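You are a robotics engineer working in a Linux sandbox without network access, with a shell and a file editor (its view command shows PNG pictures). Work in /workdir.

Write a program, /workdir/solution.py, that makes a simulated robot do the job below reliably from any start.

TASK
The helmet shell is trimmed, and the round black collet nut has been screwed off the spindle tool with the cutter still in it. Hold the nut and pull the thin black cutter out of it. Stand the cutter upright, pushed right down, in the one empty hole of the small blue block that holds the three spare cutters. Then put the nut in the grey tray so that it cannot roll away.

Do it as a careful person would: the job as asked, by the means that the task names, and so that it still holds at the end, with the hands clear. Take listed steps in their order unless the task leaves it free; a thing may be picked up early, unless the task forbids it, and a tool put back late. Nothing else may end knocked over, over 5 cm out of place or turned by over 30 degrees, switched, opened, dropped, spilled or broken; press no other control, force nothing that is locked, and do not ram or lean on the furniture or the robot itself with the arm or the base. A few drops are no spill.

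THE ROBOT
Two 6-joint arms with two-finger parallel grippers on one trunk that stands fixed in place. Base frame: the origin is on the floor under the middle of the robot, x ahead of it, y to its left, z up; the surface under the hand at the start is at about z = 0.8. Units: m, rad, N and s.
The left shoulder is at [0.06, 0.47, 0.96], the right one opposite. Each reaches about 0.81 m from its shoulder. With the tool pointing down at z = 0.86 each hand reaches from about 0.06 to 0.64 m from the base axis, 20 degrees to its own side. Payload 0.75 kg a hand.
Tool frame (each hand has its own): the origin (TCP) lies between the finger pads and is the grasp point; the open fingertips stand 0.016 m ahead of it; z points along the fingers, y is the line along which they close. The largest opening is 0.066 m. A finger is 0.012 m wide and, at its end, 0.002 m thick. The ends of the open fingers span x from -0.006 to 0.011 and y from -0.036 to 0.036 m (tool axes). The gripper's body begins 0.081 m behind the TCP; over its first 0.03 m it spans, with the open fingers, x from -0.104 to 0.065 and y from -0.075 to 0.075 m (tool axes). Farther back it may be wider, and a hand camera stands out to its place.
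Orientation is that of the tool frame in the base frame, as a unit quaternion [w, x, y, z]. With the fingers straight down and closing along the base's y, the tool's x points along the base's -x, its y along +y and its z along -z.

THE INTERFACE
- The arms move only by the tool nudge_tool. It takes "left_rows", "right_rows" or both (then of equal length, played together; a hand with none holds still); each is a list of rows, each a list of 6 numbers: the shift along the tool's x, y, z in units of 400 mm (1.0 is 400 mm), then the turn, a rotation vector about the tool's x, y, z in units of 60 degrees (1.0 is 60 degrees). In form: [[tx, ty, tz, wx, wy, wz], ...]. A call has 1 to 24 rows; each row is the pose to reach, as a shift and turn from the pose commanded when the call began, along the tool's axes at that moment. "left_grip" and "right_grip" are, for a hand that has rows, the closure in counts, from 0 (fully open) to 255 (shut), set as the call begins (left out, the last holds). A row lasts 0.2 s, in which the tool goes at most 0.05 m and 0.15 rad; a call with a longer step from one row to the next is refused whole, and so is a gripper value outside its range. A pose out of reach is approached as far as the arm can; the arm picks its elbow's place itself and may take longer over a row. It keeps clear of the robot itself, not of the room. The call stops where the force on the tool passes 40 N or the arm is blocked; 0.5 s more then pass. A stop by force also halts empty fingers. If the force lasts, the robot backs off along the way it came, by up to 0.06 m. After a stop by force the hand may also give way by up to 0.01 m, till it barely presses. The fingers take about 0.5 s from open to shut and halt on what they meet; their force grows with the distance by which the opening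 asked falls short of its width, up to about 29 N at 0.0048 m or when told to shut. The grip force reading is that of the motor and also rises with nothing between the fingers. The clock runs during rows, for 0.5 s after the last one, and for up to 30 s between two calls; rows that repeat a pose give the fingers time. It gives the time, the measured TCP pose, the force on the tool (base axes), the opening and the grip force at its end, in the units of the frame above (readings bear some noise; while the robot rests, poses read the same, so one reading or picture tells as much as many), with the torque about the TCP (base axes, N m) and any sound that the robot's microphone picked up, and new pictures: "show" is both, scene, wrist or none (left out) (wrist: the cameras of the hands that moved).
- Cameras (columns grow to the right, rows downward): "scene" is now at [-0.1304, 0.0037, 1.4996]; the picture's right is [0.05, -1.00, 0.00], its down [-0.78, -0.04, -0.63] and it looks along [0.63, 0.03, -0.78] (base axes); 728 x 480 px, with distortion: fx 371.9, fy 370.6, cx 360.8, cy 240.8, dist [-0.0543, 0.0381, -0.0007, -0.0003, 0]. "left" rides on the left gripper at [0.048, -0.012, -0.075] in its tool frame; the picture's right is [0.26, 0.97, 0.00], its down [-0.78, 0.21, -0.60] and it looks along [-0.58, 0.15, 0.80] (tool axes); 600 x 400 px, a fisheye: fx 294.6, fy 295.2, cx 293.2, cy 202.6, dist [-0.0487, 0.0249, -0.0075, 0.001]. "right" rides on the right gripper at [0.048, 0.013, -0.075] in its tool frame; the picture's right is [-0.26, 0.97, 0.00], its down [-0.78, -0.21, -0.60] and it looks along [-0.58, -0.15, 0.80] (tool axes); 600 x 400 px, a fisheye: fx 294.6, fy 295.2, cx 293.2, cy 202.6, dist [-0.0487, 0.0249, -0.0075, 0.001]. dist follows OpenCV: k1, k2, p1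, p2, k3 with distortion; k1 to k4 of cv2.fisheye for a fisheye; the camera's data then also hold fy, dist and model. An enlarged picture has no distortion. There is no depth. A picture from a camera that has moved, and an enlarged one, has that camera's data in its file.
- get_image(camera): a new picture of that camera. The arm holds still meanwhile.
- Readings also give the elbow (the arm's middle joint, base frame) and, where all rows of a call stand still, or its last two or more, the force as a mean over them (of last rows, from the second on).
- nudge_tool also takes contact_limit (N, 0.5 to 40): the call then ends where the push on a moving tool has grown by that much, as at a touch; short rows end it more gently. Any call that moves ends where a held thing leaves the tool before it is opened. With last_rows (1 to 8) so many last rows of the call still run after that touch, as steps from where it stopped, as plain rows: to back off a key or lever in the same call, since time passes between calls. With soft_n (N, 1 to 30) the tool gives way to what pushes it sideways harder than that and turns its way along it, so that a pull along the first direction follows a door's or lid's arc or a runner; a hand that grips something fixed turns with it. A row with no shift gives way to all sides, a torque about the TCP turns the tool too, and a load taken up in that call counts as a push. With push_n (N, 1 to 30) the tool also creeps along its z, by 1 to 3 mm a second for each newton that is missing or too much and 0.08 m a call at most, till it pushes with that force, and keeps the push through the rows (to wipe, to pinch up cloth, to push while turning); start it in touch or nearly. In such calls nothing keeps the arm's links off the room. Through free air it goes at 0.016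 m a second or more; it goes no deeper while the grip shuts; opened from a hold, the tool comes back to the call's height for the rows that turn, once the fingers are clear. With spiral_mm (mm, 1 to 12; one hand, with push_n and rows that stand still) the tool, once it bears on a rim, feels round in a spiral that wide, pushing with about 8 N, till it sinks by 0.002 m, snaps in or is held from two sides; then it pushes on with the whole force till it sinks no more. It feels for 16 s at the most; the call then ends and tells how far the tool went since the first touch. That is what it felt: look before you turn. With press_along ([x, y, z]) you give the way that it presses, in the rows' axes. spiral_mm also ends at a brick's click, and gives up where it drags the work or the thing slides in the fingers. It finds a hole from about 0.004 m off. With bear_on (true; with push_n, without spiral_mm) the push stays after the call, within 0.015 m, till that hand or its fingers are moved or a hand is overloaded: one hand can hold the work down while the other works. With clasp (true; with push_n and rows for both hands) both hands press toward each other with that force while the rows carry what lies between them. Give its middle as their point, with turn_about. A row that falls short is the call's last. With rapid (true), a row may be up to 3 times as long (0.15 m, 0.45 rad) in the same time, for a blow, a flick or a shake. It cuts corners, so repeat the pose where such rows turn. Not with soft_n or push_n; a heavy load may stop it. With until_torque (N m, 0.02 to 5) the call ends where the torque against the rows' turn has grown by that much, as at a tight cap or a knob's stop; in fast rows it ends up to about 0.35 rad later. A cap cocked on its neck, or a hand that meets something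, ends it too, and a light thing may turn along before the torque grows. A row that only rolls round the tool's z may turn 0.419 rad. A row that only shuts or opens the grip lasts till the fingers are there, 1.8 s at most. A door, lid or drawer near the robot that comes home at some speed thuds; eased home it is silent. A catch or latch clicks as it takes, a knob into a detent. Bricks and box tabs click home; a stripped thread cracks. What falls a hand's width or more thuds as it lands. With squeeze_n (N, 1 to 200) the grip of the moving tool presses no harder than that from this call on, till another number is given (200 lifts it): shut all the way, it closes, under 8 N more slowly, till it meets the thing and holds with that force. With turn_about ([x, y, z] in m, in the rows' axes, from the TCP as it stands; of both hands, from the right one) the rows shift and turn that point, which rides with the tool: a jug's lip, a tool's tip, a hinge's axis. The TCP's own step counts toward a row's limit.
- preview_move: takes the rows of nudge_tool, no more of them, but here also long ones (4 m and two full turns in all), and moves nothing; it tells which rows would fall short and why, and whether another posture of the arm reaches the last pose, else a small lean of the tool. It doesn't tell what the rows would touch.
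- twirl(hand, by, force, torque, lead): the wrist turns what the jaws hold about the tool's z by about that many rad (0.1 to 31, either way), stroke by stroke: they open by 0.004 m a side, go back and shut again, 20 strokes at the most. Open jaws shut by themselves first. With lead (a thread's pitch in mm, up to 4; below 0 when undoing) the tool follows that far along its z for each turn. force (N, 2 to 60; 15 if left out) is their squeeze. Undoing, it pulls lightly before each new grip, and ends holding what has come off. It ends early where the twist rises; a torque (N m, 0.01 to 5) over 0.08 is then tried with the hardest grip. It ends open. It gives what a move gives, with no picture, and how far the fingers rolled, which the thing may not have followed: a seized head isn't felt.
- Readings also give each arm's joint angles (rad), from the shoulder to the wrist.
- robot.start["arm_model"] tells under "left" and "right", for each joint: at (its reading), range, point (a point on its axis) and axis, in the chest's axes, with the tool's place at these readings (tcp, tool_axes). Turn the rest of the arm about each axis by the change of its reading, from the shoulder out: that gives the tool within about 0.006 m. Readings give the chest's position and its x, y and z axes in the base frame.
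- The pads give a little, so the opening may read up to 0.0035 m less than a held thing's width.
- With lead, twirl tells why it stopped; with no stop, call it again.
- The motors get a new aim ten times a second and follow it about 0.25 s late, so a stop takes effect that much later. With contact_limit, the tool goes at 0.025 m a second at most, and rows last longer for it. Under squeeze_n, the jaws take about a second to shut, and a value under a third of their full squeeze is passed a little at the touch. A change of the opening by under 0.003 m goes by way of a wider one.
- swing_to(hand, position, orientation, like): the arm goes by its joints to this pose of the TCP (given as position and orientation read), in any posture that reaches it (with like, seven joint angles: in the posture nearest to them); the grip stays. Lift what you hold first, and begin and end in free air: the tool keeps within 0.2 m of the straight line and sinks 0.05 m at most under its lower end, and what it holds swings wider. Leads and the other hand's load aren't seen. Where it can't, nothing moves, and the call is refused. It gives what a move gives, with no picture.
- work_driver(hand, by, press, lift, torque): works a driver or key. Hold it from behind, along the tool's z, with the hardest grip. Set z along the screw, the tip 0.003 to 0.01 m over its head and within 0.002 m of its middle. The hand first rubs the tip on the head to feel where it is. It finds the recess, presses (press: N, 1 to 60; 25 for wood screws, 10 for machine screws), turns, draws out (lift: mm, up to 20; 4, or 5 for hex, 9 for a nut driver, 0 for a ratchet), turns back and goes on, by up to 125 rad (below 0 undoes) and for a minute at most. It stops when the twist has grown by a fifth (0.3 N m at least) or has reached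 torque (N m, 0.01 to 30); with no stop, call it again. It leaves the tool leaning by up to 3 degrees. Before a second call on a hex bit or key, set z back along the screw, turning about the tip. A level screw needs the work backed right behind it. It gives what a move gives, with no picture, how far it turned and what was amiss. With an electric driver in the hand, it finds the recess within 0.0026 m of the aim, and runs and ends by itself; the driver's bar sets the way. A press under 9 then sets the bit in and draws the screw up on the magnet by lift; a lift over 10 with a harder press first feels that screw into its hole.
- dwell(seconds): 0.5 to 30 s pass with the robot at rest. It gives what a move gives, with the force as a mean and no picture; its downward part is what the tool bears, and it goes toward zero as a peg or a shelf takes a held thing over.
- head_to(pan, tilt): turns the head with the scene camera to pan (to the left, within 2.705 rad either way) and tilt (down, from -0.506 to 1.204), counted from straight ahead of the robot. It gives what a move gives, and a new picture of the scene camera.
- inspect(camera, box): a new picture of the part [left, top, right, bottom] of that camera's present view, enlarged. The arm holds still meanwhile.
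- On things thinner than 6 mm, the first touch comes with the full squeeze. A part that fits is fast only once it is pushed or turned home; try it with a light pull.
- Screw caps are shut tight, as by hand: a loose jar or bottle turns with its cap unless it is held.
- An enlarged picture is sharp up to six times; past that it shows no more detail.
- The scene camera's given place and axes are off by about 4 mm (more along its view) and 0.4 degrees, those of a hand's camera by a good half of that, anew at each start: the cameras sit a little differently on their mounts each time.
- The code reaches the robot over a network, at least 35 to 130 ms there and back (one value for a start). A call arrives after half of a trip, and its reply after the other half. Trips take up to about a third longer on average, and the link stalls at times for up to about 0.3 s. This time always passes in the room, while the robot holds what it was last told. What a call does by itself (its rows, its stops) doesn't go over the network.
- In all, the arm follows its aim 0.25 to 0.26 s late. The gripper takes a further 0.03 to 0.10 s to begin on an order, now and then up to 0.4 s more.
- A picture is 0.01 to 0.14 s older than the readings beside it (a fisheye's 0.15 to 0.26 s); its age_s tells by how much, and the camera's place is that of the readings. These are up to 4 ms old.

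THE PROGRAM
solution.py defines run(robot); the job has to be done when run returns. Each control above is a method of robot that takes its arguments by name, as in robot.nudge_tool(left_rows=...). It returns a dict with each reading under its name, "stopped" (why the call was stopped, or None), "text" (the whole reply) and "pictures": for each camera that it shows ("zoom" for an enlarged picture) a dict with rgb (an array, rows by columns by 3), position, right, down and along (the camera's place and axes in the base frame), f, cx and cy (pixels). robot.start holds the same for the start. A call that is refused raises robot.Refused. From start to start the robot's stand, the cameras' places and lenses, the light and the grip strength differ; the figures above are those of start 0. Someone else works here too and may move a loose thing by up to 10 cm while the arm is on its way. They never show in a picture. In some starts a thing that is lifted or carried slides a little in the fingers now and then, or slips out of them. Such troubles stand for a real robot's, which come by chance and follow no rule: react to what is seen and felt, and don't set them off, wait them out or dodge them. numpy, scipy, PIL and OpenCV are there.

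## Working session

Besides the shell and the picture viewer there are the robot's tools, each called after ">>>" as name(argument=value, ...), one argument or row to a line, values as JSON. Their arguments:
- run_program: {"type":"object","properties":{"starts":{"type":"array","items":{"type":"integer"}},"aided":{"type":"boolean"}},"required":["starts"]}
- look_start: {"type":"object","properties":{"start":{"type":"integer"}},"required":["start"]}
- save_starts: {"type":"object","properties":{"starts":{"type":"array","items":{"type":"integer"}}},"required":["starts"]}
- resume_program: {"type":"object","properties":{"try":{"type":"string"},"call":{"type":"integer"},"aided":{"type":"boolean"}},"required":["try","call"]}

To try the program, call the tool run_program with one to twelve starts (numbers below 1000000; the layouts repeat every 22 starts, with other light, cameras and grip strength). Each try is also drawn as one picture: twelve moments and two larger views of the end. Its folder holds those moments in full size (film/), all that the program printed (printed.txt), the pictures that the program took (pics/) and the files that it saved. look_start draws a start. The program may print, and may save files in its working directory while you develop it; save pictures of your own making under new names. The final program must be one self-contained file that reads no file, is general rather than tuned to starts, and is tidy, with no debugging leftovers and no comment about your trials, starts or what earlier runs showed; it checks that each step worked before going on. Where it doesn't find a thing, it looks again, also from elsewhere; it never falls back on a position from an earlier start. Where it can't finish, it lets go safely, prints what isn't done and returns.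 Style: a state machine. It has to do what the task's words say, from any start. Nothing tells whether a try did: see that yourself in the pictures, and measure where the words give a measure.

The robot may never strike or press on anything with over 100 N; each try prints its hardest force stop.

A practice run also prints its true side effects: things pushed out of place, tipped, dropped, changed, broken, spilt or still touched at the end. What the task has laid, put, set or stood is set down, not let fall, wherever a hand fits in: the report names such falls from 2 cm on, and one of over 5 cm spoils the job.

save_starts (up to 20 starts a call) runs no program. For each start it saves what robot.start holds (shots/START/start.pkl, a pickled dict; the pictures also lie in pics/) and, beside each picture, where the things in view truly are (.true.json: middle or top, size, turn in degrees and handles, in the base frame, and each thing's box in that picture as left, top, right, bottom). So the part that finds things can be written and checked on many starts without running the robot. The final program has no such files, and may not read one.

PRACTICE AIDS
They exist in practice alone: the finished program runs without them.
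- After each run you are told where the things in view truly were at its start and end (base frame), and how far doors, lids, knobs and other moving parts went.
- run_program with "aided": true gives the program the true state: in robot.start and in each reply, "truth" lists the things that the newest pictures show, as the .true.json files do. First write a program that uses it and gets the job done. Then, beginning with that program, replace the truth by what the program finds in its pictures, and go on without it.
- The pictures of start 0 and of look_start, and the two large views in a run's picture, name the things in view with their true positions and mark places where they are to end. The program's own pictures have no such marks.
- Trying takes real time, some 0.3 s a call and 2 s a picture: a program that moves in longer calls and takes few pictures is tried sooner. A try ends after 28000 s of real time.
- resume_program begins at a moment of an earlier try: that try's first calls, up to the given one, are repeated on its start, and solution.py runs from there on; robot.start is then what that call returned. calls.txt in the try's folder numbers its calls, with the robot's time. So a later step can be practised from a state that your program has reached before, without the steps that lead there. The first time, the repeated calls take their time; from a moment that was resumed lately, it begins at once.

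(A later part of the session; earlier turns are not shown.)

```bash
cd /workdir && cat build.sh && wc -l src/*.py && cat src/7_task.py
```

```text
cd /workdir; cat src/[0-7]_*.py src/dev.py | sed "s/__FAULTS__/${1:-[]}/" > solution.py
   94 src/0_head.py
  207 src/1_arm.py
  207 src/2_vision.py
   82 src/3_parts.py
  106 src/4_hand.py
  186 src/5_scene.py
  132 src/6_plan.py
  408 src/7_task.py
   80 src/dev.py
 1502 total
# ---------------------------------------------------------------- the job

MOST_SETBACKS, MOST_STATES = 12, 100
LIFTS = np.arange(0, 130, 5) * MM


def between_pads(pose):
    """A round part's pose in tool axes, once the shutting fingers have centred it."""
    return Pose(pose.p * [1, 0, 1], turn_onto(pose.axis, pose.axis * [1, 0, 1]) @ pose.R)


class Job:
    """The state machine. Each state is a method that does one step, checks it and returns the next state.

    A state that fails raises Setback, which leads to recover and from there to a fresh survey."""

    def __init__(self, robot):
        self.link = Link(robot)
        self.left, self.right = self.hands = Hand(self.link, "left"), Hand(self.link, "right")
        self.head = Head(self.link, self.hands)
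        self.scene = None
        self.held = self.held_cov = None  # the free cutter's pose in the left hand's tool axes
        self.uncalibrated = list(self.hands)
        self.cutter_seated = self.nut_stowed = False

    def planner(self, target):
        return Planner(self.scene, self.left, self.right, target)

    # ------------------------------------------------------------ motions

    def park(self, hand):
        """Back out along the fingers and go where the hand hides nothing from the head."""
        pose, side = hand.pose(), 1 if hand is self.left else -1
        if pose.p[2] < TABLE + 0.11:
            hand.move(backed(pose, 0.04), 0.08)
            hand.move(backed(pose, 0.05, max(0.0, TABLE + 0.09 - pose.p[2])))
        goal = Pose([0.27, side * 0.37, 1.03], leaning(0, 10))
        if np.linalg.norm(hand.pose().p - goal.p) > 0.04:
            hand.move(goal)

    def close_in(self, hand, grasp, name, shapes, pose, near):
        """Go to near before the grasp, steering by the sight of the part at pose."""
        hand.move(standoff(grasp), rest=2)
        hand.sight(name, shapes, pose)
        hand.move(backed(grasp, near), 0.1, rest=2)
        hand.sight(name, shapes, pose)

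    def grasp(self, hand, name, width, pose):
        """Shut the fingers on the part at pose; gives its pose in tool axes."""
        hand.grip(0)
        note('grasp', name, hand.side, hand.opening)
        if not hand.holds(width):
            raise Setback(f"the fingers missed the {name}")
        return between_pads(hand.pose().inverse() @ pose)

    def take_nut(self, hand, take):
        hand.grip(WIDE)
        self.close_in(hand, take, "nut", [self.scene.nut_shape], self.scene.nut, 0.055)
        hand.settle(take)
        return self.grasp(hand, "nut", NUT_WIDTH, self.scene.nut)

    def take_loose_cutter(self, hand, take):
        """For a lying cutter, the fingertips first feel for what it lies on."""
        cutter = self.scene.cutter
        hand.grip(NARROW)
        self.close_in(hand, take, "cutter", [self.scene.cutter_shape], cutter, 0.04)
        if on_its_side(cutter):
            hand.settle(take.shifted(UP * 6 * MM))
            if not hand.lower(take.shifted(-UP * 15 * MM)):
                raise Setback("the fingertips met nothing beside the cutter")
            hand.relax()
        else:
            hand.settle(take, speed=0.04)
        note('at', (hand.pose().p - take.p) * 1e3)
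        return self.grasp(hand, "cutter", CUTTER_WIDTH, cutter)

    def carry(self, hand, goal, name, load):
        """Carry the load (points in tool axes) to just above goal, no higher than the things on the way ask for."""
        width = hand.opening
        points, obstacles = np.vstack([hand.hull(width), load]), self.scene.obstacles(name) + [TABLE_TOP]
        lifts = [next((h for h in LIFTS if clearance(pose @ points + UP * h, obstacles) > 17 * MM), LIFTS[-1])
                 for pose in hand.way_to(goal)]
        lifts = maximum_filter1d(lifts, 3)
        note('carry', lifts * 1e3)
        hand.settle(hand.pose().shifted(UP * lifts[0]), 5 * MM, tries=2)
        dev_drop(self, name)
        hand.move(goal.shifted(UP * lifts[-1]), 0.12, rest=2, arch=lifts - np.linspace(lifts[0], lifts[-1], len(lifts)))
        if not hand.holds(width):
            raise Setback(f"the {name} has slipped out")

    def set_down(self, hand, goal, opening):
        hand.move(goal.shifted(UP * 7 * MM), 0.06)
        if not hand.lower(goal.shifted(-UP * 18 * MM)):
            raise Setback("there was nothing to set the load on")
        note('down', (hand.pose().p - goal.p) * 1e3)
        hand.relax()
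        hand.grip(opening)
        self.park(hand)

    def move_nut(self, hand, take, put):
        note('nut by', hand.side, describe(take), describe(put))
        in_tool = self.take_nut(hand, take)
        self.carry(hand, put, "nut", in_tool @ self.scene.nut_shape.points)
        self.set_down(hand, put, WIDE)

    def over_hole(self, heading, height):
        """The left hand's pose that holds the cutter upright with its foot so high above the hole."""
        R = leaning(heading, PULL_LEAN)
        R = turn_onto(R @ self.held.axis, UP) @ R
        return Pose(self.scene.mouth + UP * height - R @ self.held.p, R)

    def depth_in_hole(self):
        return (self.scene.mouth - self.left.pose() @ self.held.p)[2]

    def push_home(self):
        """Press the cutter down in its hole and let go of it."""
        hand = self.left
        hand.push(-UP * 14)
        hand.relax()
        self.held = None
        hand.grip(NARROW)
        hand.move(backed(hand.pose(), 0.04), 0.05)

    # ------------------------------------------------------------ looking

    def lookouts(self, scene):
        """Cameras to look through, each brought into place when its turn comes."""
        for pan, tilt in ((0.0, 0.88), (0.1, 0.98)):
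            self.head.aim(pan, tilt)
            yield self.head
        for hand, side in ((self.left, 1), (self.right, -1)):
            if not hand.shut:
                for x, y in ((0.36, 0.12), (0.28, 0.06)):
                    hand.move(Pose([x, side * y, 1.05], leaning(0, 10)), rest=2)
                    if scene.block is not None:
                        with contextlib.suppress(Setback):
                            hand.sight("block", [BLOCK], scene.block)
                    yield hand
                self.park(hand)

    def sight_cutter(self, view):
        """Find how the cutter sits between the left hand's fingers: as before, or else slid along the pads."""
        to_camera = self.left.mount.inverse()
        pivot = self.held @ Pose(UP * CUTTER_GRIP)

        def in_tool(x):
            return pivot.moved(x) @ Pose(-UP * CUTTER_GRIP)

        def fitted(spread, slide):
            fit = Fit(view, [CUTTER], lambda x: to_camera @ in_tool(x), self.held_cov + np.diag(spread) ** 2)
            fit.x[:3] = pivot.axis * slide * MM
            return fit.refine()

        firm = fitted([0.2 * MM, 0.1 * MM, 0.2 * MM, 0.003, 0.005, 0.003], 0)
        slid = max((fitted([3 * MM, 0.3 * MM, 3 * MM, 0.01, 0.15, 0.01], slide) for slide in (0, -3, 3, -6, 6, -9)),
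                   key=lambda fit: fit.score)
        fit = firm if firm.score > slid.score - 0.05 and firm.surprise < 4 else slid
        dev_fit('firm' if fit is firm else 'slid', self.left, fit)
        if fit.score < 0.6:
            raise Setback("the cutter is not seen in the fingers")
        self.held, self.held_cov = in_tool(fit.x), fit.cov

    def sight_hole(self, margin):
        """Find both the held cutter and the block in one picture."""
        hand, scene = self.left, self.scene
        view = hand.view_of(np.vstack([scene.block @ BLOCK.points, hand.pose() @ self.held.p]), margin)
        self.sight_cutter(view)
        view.cover(CUTTER, hand.mount.inverse() @ self.held, 3)
        hand.sight("block", [BLOCK, Shape([HOLE + scene.hole])], scene.block, view)

    # ------------------------------------------------------------ states

    def prepare(self):
        for hand in list(self.uncalibrated):
            self.park(hand)
            if not hand.calibrate_camera():
                hand.move(Pose(hand.pose().p * [1.2, 0.6, 1], leaning(0, 0)))
                raise Setback("the fingertips are not seen")
            self.uncalibrated.remove(hand)
        return self.survey

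    def survey(self):
        """Find all four things, from as many places as that takes."""
        scene = Scene(self.scene, None if self.held is None else "hand")
        for eye in self.lookouts(scene):
            scene.observe(eye)
            if not scene.missing():
                if eye is not self.head:
                    self.park(eye)
                self.scene = scene
                return self.choose
        raise Setback("not seen: the " + " and the ".join(scene.missing()))

    def choose(self):
        scene = self.scene
        self.cutter_seated &= scene.cutter_in == "block"
        self.nut_stowed &= scene.in_tray(scene.nut.p) and not on_its_side(scene.nut)
        if scene.cutter_in == "hand":
            return self.stand_cutter
        if scene.cutter_in == "open":
            crowded = on_its_side(scene.cutter) and scene.near_cutter(scene.nut.p, 0.055)
            return self.clear_nut if crowded and not on_its_side(scene.nut) else self.pick_up_cutter
        if scene.cutter_in == "block" and not self.cutter_seated:
            return self.check_cutter
        if on_its_side(scene.nut):
            return self.stand_nut
        if scene.cutter_in == "nut":
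            return self.pull_cutter if self.planner("nut").stance(scene.nut.p, 0.15)[0] > 10 * MM else self.fetch_nut
        return None if self.nut_stowed else self.stow_nut

    def fetch_nut(self):
        """Bring the nut to where both hands can get at it."""
        planner = self.planner("nut")
        self.move_nut(*planner.moving_nut(planner.work_spot()))
        return self.survey

    def pull_cutter(self):
        """The right hand holds the nut down on the table while the left one draws the cutter up and out."""
        left, right, nut = self.left, self.right, self.scene.nut
        hold, pull = self.planner("nut").stance(nut.p, 0.15)[1]
        left.grip(NARROW)
        self.close_in(left, pull, "nut", [NUT_WITH_CUTTER], nut, 0.045)
        left.move(standoff(pull))
        in_tool = self.take_nut(right, hold)
        centred = np.r_[(right.pose() @ in_tool.p)[:2], nut.p[2]]
        right.push(-UP * 14)
        pull = pull.shifted(centred - nut.p)
        left.move(backed(pull, 0.03), 0.08)
        left.settle(pull, speed=0.04)
        held = self.grasp(left, "cutter", CUTTER_WIDTH, Pose(centred + UP * CUTTER_SEAT))

        def drawn():
            return left.pose().p[2] - pull.p[2] - (right.pose().p[2] - hold.p[2])

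        for rise in range(15, 70, 10):
            left.move(pull.shifted(UP * rise * MM), 0.03)
            note('pull', drawn() * 1e3, left.opening, right.opening)
            if drawn() > 18 * MM:
                break
        if drawn() < 15 * MM or not (left.holds(CUTTER_WIDTH) and right.holds(NUT_WIDTH)):
            raise Setback("the cutter did not come out of the nut")
        self.held, self.held_cov = held, np.diag([1 * MM, 0.3 * MM, 1 * MM, 0.015, 0.02, 0.015]) ** 2
        left.move(pull.shifted(UP * 26 * MM - unit(pull.axis * [1, 1, 0]) * 0.04), 0.08)
        right.relax()
        right.grip(WIDE)
        self.park(right)
        return self.stand_cutter

    def stand_cutter(self):
        """Steer the cutter's foot into the hole by sight; if it lands on the rim, lift it and look again."""
        hand = self.left
        heading = self.planner("cutter").hole_heading(lambda heading: self.over_hole(heading, -HOLE_DEPTH))
        before = self.over_hole(heading, 15 * MM).shifted(-yaw(heading)[:, 0] * 0.07)
        self.carry(hand, before, "cutter", self.held @ CUTTER.points)
        self.sight_cutter(hand.view_of(hand.pose() @ self.held @ CUTTER.points))
        note('held', heading, self.held.p * 1e3, self.held.axis * 100)
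        self.sight_hole(50)
        dev_drop(self, 'over')
        hand.move(self.over_hole(heading, 14 * MM), 0.08)
        for _ in range(5):
            hand.settle(self.over_hole(heading, 7 * MM))
            self.sight_hole(15)
            hand.settle(self.over_hole(heading, 3 * MM), 0.8 * MM, tries=2)
            note('foot', (hand.pose() @ self.held.p - self.scene.mouth) * 1e3)
            hand.lower(self.over_hole(heading, -HOLE_DEPTH))
            note('lowered', (hand.pose() @ self.held.p - self.scene.mouth) * 1e3)
            if self.depth_in_hole() > 10 * MM:
                self.push_home()
                return self.check_cutter
        raise Setback("the cutter does not go into the hole")

    def check_cutter(self):
        """Measure how deep the cutter stands, and push again if it is not right down."""
        hand, scene = self.left, self.scene
        scene.cutter_in = "block"
        home = scene.seated
        grip = home @ (UP * CUTTER_GRIP)
        heading = self.planner("cutter").hole_heading(lambda heading: pinching(grip, heading, PULL_LEAN))
        take = pinching(grip, heading, PULL_LEAN)
        if np.linalg.norm(hand.pose().p - take.p) > 0.08:
            hand.grip(NARROW)
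            self.close_in(hand, take, "block", [BLOCK], scene.block, 0.04)
        view = hand.view_of(scene.block @ BLOCK.points)
        hand.sight("block", [BLOCK], scene.block, view)
        view.camera = hand.pose() @ hand.mount
        cutter, score = max((find_cutter_head(view, home.shifted(UP * rise * MM), [1 * MM, 1 * MM, 3 * MM] + [0.04] * 3)
                             for rise in (0, 4, 8, 12)), key=lambda found: found[1])
        note('seated', score, (cutter.p - home.p) * 1e3, cutter.axis * 100)
        if score < 0.55:
            raise Setback("the cutter is not seen in its hole")
        if cutter.p[2] - home.p[2] > 2.5 * MM:
            hand.settle(pinching(cutter @ (UP * CUTTER_GRIP), heading, PULL_LEAN), speed=0.04)
            self.grasp(hand, "cutter", CUTTER_WIDTH, cutter)
            hand.lower(hand.pose().shifted(home.p - cutter.p))
            self.push_home()
            return self.check_cutter
        self.cutter_seated = True
        self.park(hand)
        return self.survey

    def stow_nut(self):
        """Stand the nut on its flat foot in the middle of the tray; follow the tray if that has been moved."""
        scene = self.scene
        hand, take, put = self.planner("nut").moving_nut(scene.tray.p + UP * TRAY_FLOOR)
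        note('nut by', hand.side, describe(take), describe(put))
        load = self.take_nut(hand, take) @ NUT.points
        self.carry(hand, put, "nut", load)
        expected = scene.tray.p
        scene.find_tray(self.head, self.head.view_of(WORK_CORNERS))
        if np.linalg.norm(scene.tray.p - expected) > 25 * MM:
            planner, grip = self.planner("nut"), scene.tray.p + UP * (TRAY_FLOOR + NUT_GRIP)
            put = planner.decide([planner.pinch(hand, grip, angle_between(put.axis, -UP))])
            self.carry(hand, put, "nut", load)
        self.set_down(hand, put, WIDE)
        self.nut_stowed = True
        return self.survey

    def stand_nut(self):
        """Set a nut that lies on its side on a flat end, turning it on the table first if need be."""
        planner, nut = self.planner("nut"), self.scene.nut
        ways = [nut] if self.scene.cutter_in == "nut" else either_way(nut, NUT_HEIGHT)
        parts = [(way @ (UP * NUT_GRIP), heading_of(way.axis), self.hands, (-38, -28, -18)) for way in ways]
        room, raising = roomiest(planner.raising(*part) for part in parts)
        if room > 5 * MM:
            hand, take = raising
            put = planner.decide(planner.pinch(hand, spot + UP * NUT_GRIP, HOLD_LEAN) for spot in [planner.work_spot()])
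            self.move_nut(hand, take, put)
        else:
            self.move_nut(*planner.turning(*parts[0], NUT_WIDTH / 2))
        return self.survey

    def clear_nut(self):
        """Set the nut down well away from a cutter that lies next to it."""
        away = [spot for spot in WORK_SPOTS if not self.scene.near_cutter(spot, 0.11)]
        self.move_nut(*self.planner("nut").moving_nut(*sorted(away, key=lambda spot: spot[1])[:3]))
        return self.survey

    def pick_up_cutter(self):
        """Take up a cutter that has fallen. One that lies the wrong way for that is turned on the table first."""
        planner, cutter = self.planner("cutter"), self.scene.cutter
        grip = cutter @ (UP * CUTTER_GRIP)
        if on_its_side(cutter):
            part = grip + UP * 5.5 * MM, heading_of(cutter.axis), [self.left], [-30]
            room, raising = planner.raising(*part)
            if room < 5 * MM:
                hand, take, put = planner.turning(*part, 9 * MM)
                note('turn', hand.side, describe(take), describe(put))
                self.carry(hand, put, "cutter", self.take_loose_cutter(hand, take) @ CUTTER.points)
                self.set_down(hand, put, NARROW)
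                return self.survey
            take = raising[1]
        else:
            take = planner.decide([planner.pinch(self.left, grip, PULL_LEAN)])
        note('raise', describe(take))
        self.held = self.take_loose_cutter(self.left, take)
        self.held_cov = np.diag([2 * MM, 0.3 * MM, 2 * MM, 0.02, 0.06, 0.02]) ** 2
        return self.stand_cutter

    def recover(self):
        """Keep hold of a free cutter, set down whatever else the fingers have, and get clear."""
        if not self.left.holds(CUTTER_WIDTH):
            self.held = None
        for hand in self.hands:
            if hand is self.left and self.held is not None:
                hand.move(hand.pose().shifted(UP * (TABLE + 0.07 - (hand.pose() @ self.held.p)[2])), 0.06)
                hand.move(Pose([0.36, 0.38, hand.pose().p[2]], self.over_hole(10, 0).R), 0.1)
            else:
                self.let_go(hand)
            hand.doubt()
        return self.prepare

    def let_go(self, hand):
        if hand.shut and hand.opening > 1.5 * MM:
            hand.lower(hand.pose().shifted(UP * (TABLE - 5 * MM - hand.pose().p[2])))
            hand.relax()
            hand.grip(min(WIDE, hand.opening + 2 * NARROW))
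        self.park(hand)
        if hand.shut:
            hand.grip(WIDE)

    def give_up(self):
        self.held = None
        for hand in self.hands:
            try:
                self.let_go(hand)
            except Setback as setback:
                print(f"While letting go: {setback}.")
        steps = {"the cutter does not stand in the block": self.cutter_seated, "the nut is not in the tray": self.nut_stowed}
        print("Not done: " + ("; ".join(step for step, done in steps.items() if not done) or "the last check") + ".")


def run(robot):
    job, setbacks = Job(robot), 0
    state = job.prepare
    for _ in range(MOST_STATES):
        try:
            note('==', state.__name__)
            state = state()
        except Setback as setback:
            print(f"Setback in {state.__name__}: {setback}.")
            note('SETBACK', setback)
            state, setbacks = job.recover, setbacks + 1
        if state is None:
            print("Done: the cutter stands in the block and the nut stands in the tray.")
            return
        if setbacks > MOST_SETBACKS:
            break
    job.give_up()
```

```bash
cd /workdir && cat src/dev.py && cat src/0_head.py src/1_arm.py
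```

```text
# ================= development only
import pickle as _pickle, time as _time, traceback as _tb
_LOG = []
_NOTES = open('notes.txt', 'w')
np.set_printoptions(precision=1, suppress=True, linewidth=200)
def note(*a):
    print(f'[{len(_LOG)}]', *[round(x, 3) if isinstance(x, float) else x for x in a], file=_NOTES, flush=True)
def describe(pose):
    return f'({pose.p * 1e3} h{heading_of(pose.axis):.0f} l{angle_between(pose.axis, -UP):.0f})'
_call = Link.call
_LINK = []
def _logged(self, control, **k):
    _LINK[:] = [self]
    r = _call(self, control, **k); _LOG.append((control, k, r))
    if r.get('stopped'): note('STOPPED', r['stopped'])
    return r
Link.call = _logged
def dev_picture(camera):
    r = _LINK[0].call('get_image', camera=camera)
    note('pic', camera, [(t['name'][-6:], t['centre'], t.get('tilt')) for t in r.get('truth', []) if t['name'] in ('collet nut', 'black router burr')])
def dev_fit(name, hand, fit):
    x = fit.x
    note('fit', hand.side if hand else '', name, f'{fit.score:.2f} s{fit.surprise:.1f}', *((np.degrees(x[:6]), x[6:9] * 1e3) if len(x) == 10 else (x[:3] * 1e3, np.degrees(x[3:]))))
    rgb = [r for c, k, r in _LOG if c == 'inspect'][-1]['pictures']['zoom']['rgb']
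    rgb = cv2.resize(rgb, fit.view.clear.shape[::-1], interpolation=cv2.INTER_AREA)
    im = (rgb[..., ::-1] * (0.7 + 0.3 * fit.view.clear[..., None])).astype(np.uint8).copy()
    for sh in fit.shapes:
        for u in fit.view.pixels(fit.place(x) @ sh.outline(fit.view, fit.place(x))[0]):
            cv2.circle(im, tuple(int(v) for v in np.round(u * 8)), 5, (0, 0, 255), -1, cv2.LINE_AA, 3)
    cv2.putText(im, f'{len(_LOG)} {name} {fit.score:.2f}', (5, 25), 0, 0.8, (0, 0, 255), 2)
    cv2.imwrite(f'fit_{len(_LOG):03d}_{name}.jpg', im)
_run = run
def run(robot):
    try:
        _run(robot)
    except Exception:
        print(_tb.format_exc()[-600:])
    finally:
        _pickle.dump((robot.start, _LOG), open('log.pkl', 'wb'))

DEV_FAULTS = __FAULTS__
_armed, _rng, _topple, _rim = [], [], [], []
def dev_drop(job, where):
    if not _rng:
        _rng.append(np.random.default_rng(int(abs(job.link.robot.start['left_position'][0]) * 1e4 + abs(job.link.robot.start['right_position'][1]) * 1e7)))
        DEV_FAULTS[:] = [f[_rng[0].integers(len(f))] for f in DEV_FAULTS]
        if DEV_FAULTS[:1] == ['topple']:
            DEV_FAULTS[0] = 'cutter'; _topple.append(1)
    if DEV_FAULTS and DEV_FAULTS[0] == 'rim' and where == 'nut' and job.cutter_seated:
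        DEV_FAULTS.pop(0); _rim.append(job)
    elif DEV_FAULTS and DEV_FAULTS[0] == where:
        _armed.append(DEV_FAULTS.pop(0))
    elif DEV_FAULTS and DEV_FAULTS[0] == 'keep' and where == 'over':
        DEV_FAULTS.pop(0); note('FAULT keep'); raise Setback('dev keep')
_play = Arm.play
def _faulty(self, commands, **k):
    if _rim:
        tray = _rim[0].scene.tray; off = _rng[0].uniform(-0.018, 0.018)
        for i, q in enumerate(commands):
            p = tray.inverse() @ (self.true_pose(q, self.bias) @ PINCH)
            if abs(p[0]) < 0.0985 + off and abs(p[1]) < 0.0735 + off:
                _rim.pop(); note('FAULT rim', i, p * 1e3)
                _play(self, commands[:i + 1]); self.grip(WIDE); self.move(self.pose().shifted(UP * 0.04)); self.grip(0)
                raise Setback('dev slip')
    if not _armed:
        return _play(self, commands, **k)
    where = _armed.pop(); n = len(commands); cut = int(_rng[0].integers(1, max(2, n - 3)))
    note('FAULT', where, cut, n)
    _play(self, commands[:cut])
    if _topple:
        a = _rng[0].uniform(0, 2 * np.pi); note('topple', np.degrees(a))
        self.move(self.pose().moved(np.r_[0, 0, 0.004, -np.sin(a) * 0.35, np.cos(a) * 0.35, 0]), rest=2)
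        self.grip(0.04); self.move(backed(self.pose(), 0.03, 0.03)); self.grip(0)
        raise Setback('dev slip')
    _play(self, commands[cut:cut + 5], **{self.side + '_grip': 0 if where == 'nut' else 190})
    self.move(self.pose().shifted(UP * 0.03)); self.grip(0)
    raise Setback('dev slip')
Arm.play = _faulty
"""Pull the cutter out of the collet nut, stand it in the blue block and put the nut in the tray.

The scene camera tells roughly where things are. The arms' readings are off by centimetres,
so every approach is steered by fitting outlines of the known parts to the hand cameras' pictures.
"""
import contextlib
import itertools

import cv2
import numpy as np
from scipy.linalg import block_diag
from scipy.ndimage import maximum_filter1d
from scipy.spatial.transform import Rotation

MM = 0.001
UP = np.array([0.0, 0.0, 1.0])
TABLE = 0.8
WORK_AREA = np.array([[0.24, -0.42, TABLE], [0.60, 0.42, TABLE]])  # corners of the free part of the table


class Setback(Exception):
    """A step did not work; the state machine looks afresh at how things stand."""


# ---------------------------------------------------------------- geometry

def unit(v):
    return v / (np.linalg.norm(v, axis=-1, keepdims=True) + 1e-12)


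def turn(vector):
    return Rotation.from_rotvec(vector).as_matrix()


def turn_vector(matrix):
    return Rotation.from_matrix(matrix).as_rotvec()


def yaw(degrees):
    return turn(UP * np.radians(degrees))


def heading_of(v):
    return np.degrees(np.arctan2(v[1], v[0]))


def angle_between(a, b):
    return np.degrees(np.arccos(np.clip(unit(a) @ unit(b), -1, 1)))


def turn_onto(a, b):
    """The smallest rotation that takes direction a to direction b."""
    return turn(unit(np.cross(a, b)) * np.radians(angle_between(a, b)))


def nearest_rotation(matrix):
    u, _, vt = np.linalg.svd(matrix)
    return u @ vt


def leaning(heading, lean):
    """Tool axes with the fingers pointing along heading, lean degrees up from straight down."""
    return yaw(heading) @ turn([0, -np.radians(lean), 0]) @ np.diag([-1.0, 1.0, -1.0])


class Pose:
    """A position p with axes R."""

    def __init__(self, p, R=None):
        self.p = np.array(p, float)
        self.R = np.eye(3) if R is None else R

    def __matmul__(self, other):
        if isinstance(other, Pose):
            return Pose(self.p + self.R @ other.p, self.R @ other.R)
        return np.asarray(other) @ self.R.T + self.p

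    def inverse(self):
        return Pose(-self.R.T @ self.p, self.R.T)

    def shifted(self, by):
        return Pose(self.p + by, self.R)

    def offset_to(self, other):
        return np.r_[other.p - self.p, turn_vector(other.R @ self.R.T)]

    def moved(self, offset):
        return Pose(self.p + offset[:3], turn(offset[3:]) @ self.R)

    @property
    def axis(self):
        return self.R[:, 2]


# ---------------------------------------------------------------- arms

class Link:
    """The robot's controls, remembering the newest readings."""

    def __init__(self, robot):
        self.robot = robot
        self.readings = robot.start

    def call(self, control, **arguments):
        try:
            reply = getattr(self.robot, control)(**arguments)
        except self.robot.Refused as refusal:
            raise Setback(f"{control} was refused: {refusal}") from refusal
        if "left_position" in reply:
            self.readings = reply
        return reply


class Chain:
    """Kinematics of one arm, from the model that the robot gives."""

    def __init__(self, start, side):
        model = start["arm_model"][side]
        chest = Pose(start["chest position"], np.array(start["chest axes"], float).T)
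        self.joints = [i for i, (low, high) in enumerate(model["range"]) if high > low]
        self.home = np.array(model["at"])[self.joints]
        self.limits = np.array(model["range"])[self.joints]
        self.points = chest @ np.array(model["point"])[self.joints]
        self.axes = unit(np.array(model["axis"])[self.joints] @ chest.R.T)
        self.tool = chest @ Pose(model["tcp"], nearest_rotation(np.array(model["tool_axes"]).T))
        self.shoulder = self.points[1]
        self.wrist = self.tool.inverse() @ self.points[4]

    def forward(self, q):
        """The tool's pose and Jacobian at joint angles q."""
        frame, axes, points = Pose(np.zeros(3)), [], []
        for R, axis, point in zip(turn(self.axes * (q - self.home)[:, None]), self.axes, self.points):
            axes.append(frame.R @ axis)
            points.append(frame @ point)
            frame = frame @ Pose(point - R @ point, R)
        tool = frame @ self.tool
        return tool, np.vstack([np.cross(axes, tool.p - np.array(points)).T, np.array(axes).T])

    def pose(self, q):
        return self.forward(q)[0]

    def bring(self, point, goal, q):
        """q with waist, shoulder and elbow changed so that a point of the tool is at goal, or None."""
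        for _ in range(25):
            tool, J = self.forward(q)
            error = goal - tool @ point
            if np.abs(error).max() < 2e-5:
                return q
            step = np.linalg.solve(J[:3, :3] + np.cross(J[3:, :3].T, tool.R @ point).T, error)
            q = q + np.r_[step * min(1.0, 0.4 / np.abs(step).max()), 0, 0, 0]
        return None

    def posture(self, goal):
        """Joint angles for goal with the elbow up and the wrist bent forward, or None."""
        q = self.bring(self.wrist, goal @ self.wrist, np.r_[self.home[:3], 0, 0, 0])
        if q is None:
            return None
        tool, J = self.forward(q)
        roll, pitch = J[3:, 3], J[3:, 4]
        frame = np.column_stack([roll, pitch, np.cross(roll, pitch)])
        q[3:] = Rotation.from_matrix(frame.T @ goal.R @ tool.R.T @ frame).as_euler("XYX")
        return q if self.slack(q) > 0 else None

    def slack(self, q):
        """How far q is from the nearest joint limit, stretched elbow or straight wrist (rad)."""
        return min((q - self.limits[:, 0]).min(), (self.limits[:, 1] - q).min(), q[2] - 0.3, q[4] - 0.05)


class Arm:
    """Moves one hand in true coordinates, allowing for joint friction and for errors of the readings."""

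    FRICTION_BAND = np.array([3.0, 17.0, 7.0, 3.0, 4.0, 3.0]) * 1e-3
    STIFFNESS = np.array([400.0, 170.0, 400.0, 100.0, 150.0, 100.0])  # N m / rad
    ENCODER_STEP = 1.6e-3
    BIAS_SPREAD = np.r_[np.radians([1.5, 1.5, 1.5, 3.5, 3.0, 3.0]), 8 * MM, 8 * MM, 4 * MM]
    BIAS_DRIFT = np.r_[np.radians([0.2, 0.2, 0.3, 1.2, 1.2, 1.2]), 4 * MM, 4 * MM, 3 * MM]
    FULL_OPENING = 0.066

    def __init__(self, link, side):
        self.link, self.side = link, side
        self.chain = Chain(link.readings, side)
        self.command = self.angles()
        self.shut = False
        self.bias = np.zeros(9)  # true minus read: six joint angles, then a shift
        self.doubt()

    def doubt(self):
        """Trust what has been learnt about the bias only halfway."""
        self.bias = self.bias / 2
        self.bias_cov = np.diag(self.BIAS_SPREAD ** 2)
        self.last_fix = self.angles()

    def reading(self, name):
        return self.link.readings[f"{self.side}_{name}"]

    @property
    def opening(self):
        return self.reading("opening")

    def angles(self):
        return np.array(self.reading("joint angles"))[self.chain.joints]

    def true_pose(self, q, bias):
        return self.chain.pose(q + bias[:6]).shifted(bias[6:])

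    def pose(self):
        """Where the tool is believed to be truly."""
        return self.true_pose(self.angles(), self.bias)

    def posture(self, goal):
        return self.chain.posture(goal.shifted(-self.bias[6:]))

    def reaches(self, goal, slack=0.2):
        q = self.posture(goal)
        return q is not None and self.chain.slack(q) > slack

    def play(self, commands, **options):
        """Command a series of joint angles, as rows relative to the present command."""
        origin = self.chain.pose(self.command).inverse()
        steps = [origin @ self.chain.pose(q) for q in commands]
        rows = [np.r_[s.p / 0.4, turn_vector(s.R) / np.radians(60)].tolist() for s in steps]
        reply = self.link.call("nudge_tool", **{f"{self.side}_rows": rows}, **options)
        self.command = self.angles() if reply["stopped"] else commands[-1]
        if reply["stopped"]:
            raise Setback(f"the {self.side} arm was stopped: {reply['stopped']}")

    def path(self, goal, parts, arch=(0, 0)):
        """True joint angles at these parts of the way to goal, with the wrist's joints turning evenly.

        The TCP goes straight, but for arch: extra heights, spread evenly along the way."""
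        begin, end = self.angles() + self.bias[:6], self.posture(goal)
        if end is None:
            raise Setback(f"the {self.side} hand cannot reach {goal.p.round(3)}")
        path, first, last = [begin], self.chain.pose(begin).p, self.chain.pose(end).p
        for t, height in zip(parts, np.interp(parts, np.linspace(0, 1, len(arch)), arch)):
            q = np.r_[path[-1][:3], begin[3:] + t * (end - begin)[3:]]
            path.append(self.chain.bring(np.zeros(3), first + t * (last - first) + UP * height, q))
            if path[-1] is None:
                raise Setback(f"the {self.side} hand has no straight way to {goal.p.round(3)}")
        return np.array(path[1:])

    def way_to(self, goal, arch=(0, 0)):
        """The tool's poses at even steps of the way to goal."""
        return [self.chain.pose(q).shifted(self.bias[6:]) for q in self.path(goal, np.linspace(0, 1, 13), arch)]

    def move(self, goal, speed=0.15, rest=0, arch=(0, 0)):
        """Go to goal; each joint's command leads it by the friction that it has to overcome."""
        way = self.way_to(goal, arch)
        steps = np.array([a.offset_to(b) for a, b in zip(way, way[1:])])
        shift, swing = (np.linalg.norm(part, axis=1).max() * len(steps) for part in (steps[:, :3], steps[:, 3:]))
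        t = np.linspace(0, 1, int(1.35 * max(shift / (0.2 * speed), swing / 0.09)) + 2)[1:]
        path = self.path(goal, t + t * t * (1 - t), arch) - self.bias[:6]
        path = np.vstack([path] + [path[-1]] * rest)
        band = self.FRICTION_BAND
        for part in np.array_split(path, int(np.ceil(len(path) / 24))):
            begin = anchor = self.angles()
            lead, commands = np.clip(self.command - begin, -1.5 * band, 1.5 * band), []
            for q in part:
                moving = np.abs(q - anchor) > self.ENCODER_STEP
                way = np.sign(q - anchor)
                lead = np.where(moving & (lead * way < 0.7 * band), way * band, lead)
                anchor = np.where(moving, q, anchor)
                commands.append(q + lead)
            self.play(commands)
            travelled = np.ptp(np.vstack([begin, part]), axis=0) > 0.08
            self.command = np.where(travelled, self.angles() + np.sign(lead) * band, self.command)

    def settle(self, goal, within=1.5 * MM, speed=0.06, tries=3):
        """Move to goal and make small corrections till the hand is there."""
        for _ in range(tries):
            self.move(goal, speed, rest=2)
            if np.linalg.norm(self.pose().p - goal.p) < within:
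                return

    def lower(self, goal, step=3 * MM):
        """Sink step by step to goal, from straight above it; tell whether something held the hand up."""
        height = self.pose().p[2] - goal.p[2]
        for left in np.linspace(height, 0, int(np.ceil(abs(height) / step)) + 1)[1:]:
            self.move(goal.shifted(UP * left), 0.03)
            if self.pose().p[2] - goal.p[2] - left > 4 * MM:
                return True
        return False

    def push(self, force):
        """Load the soft joints so that the hand bears on what it touches with this force (less their friction)."""
        q = self.angles()
        goal = q + self.chain.forward(q)[1][:3].T @ force / self.STIFFNESS
        self.play(np.linspace(self.command, goal, 5)[1:])

    def relax(self):
        self.push(np.zeros(3))

    def grip(self, opening):
        closure = int(round(255 * (1 - opening / self.FULL_OPENING)))
        self.shut = opening == 0
        self.play([self.command] * 3, **{f"{self.side}_grip": closure})

    def holds(self, width):
        return self.shut and width - 4.5 * MM < self.opening < width + 3 * MM
```

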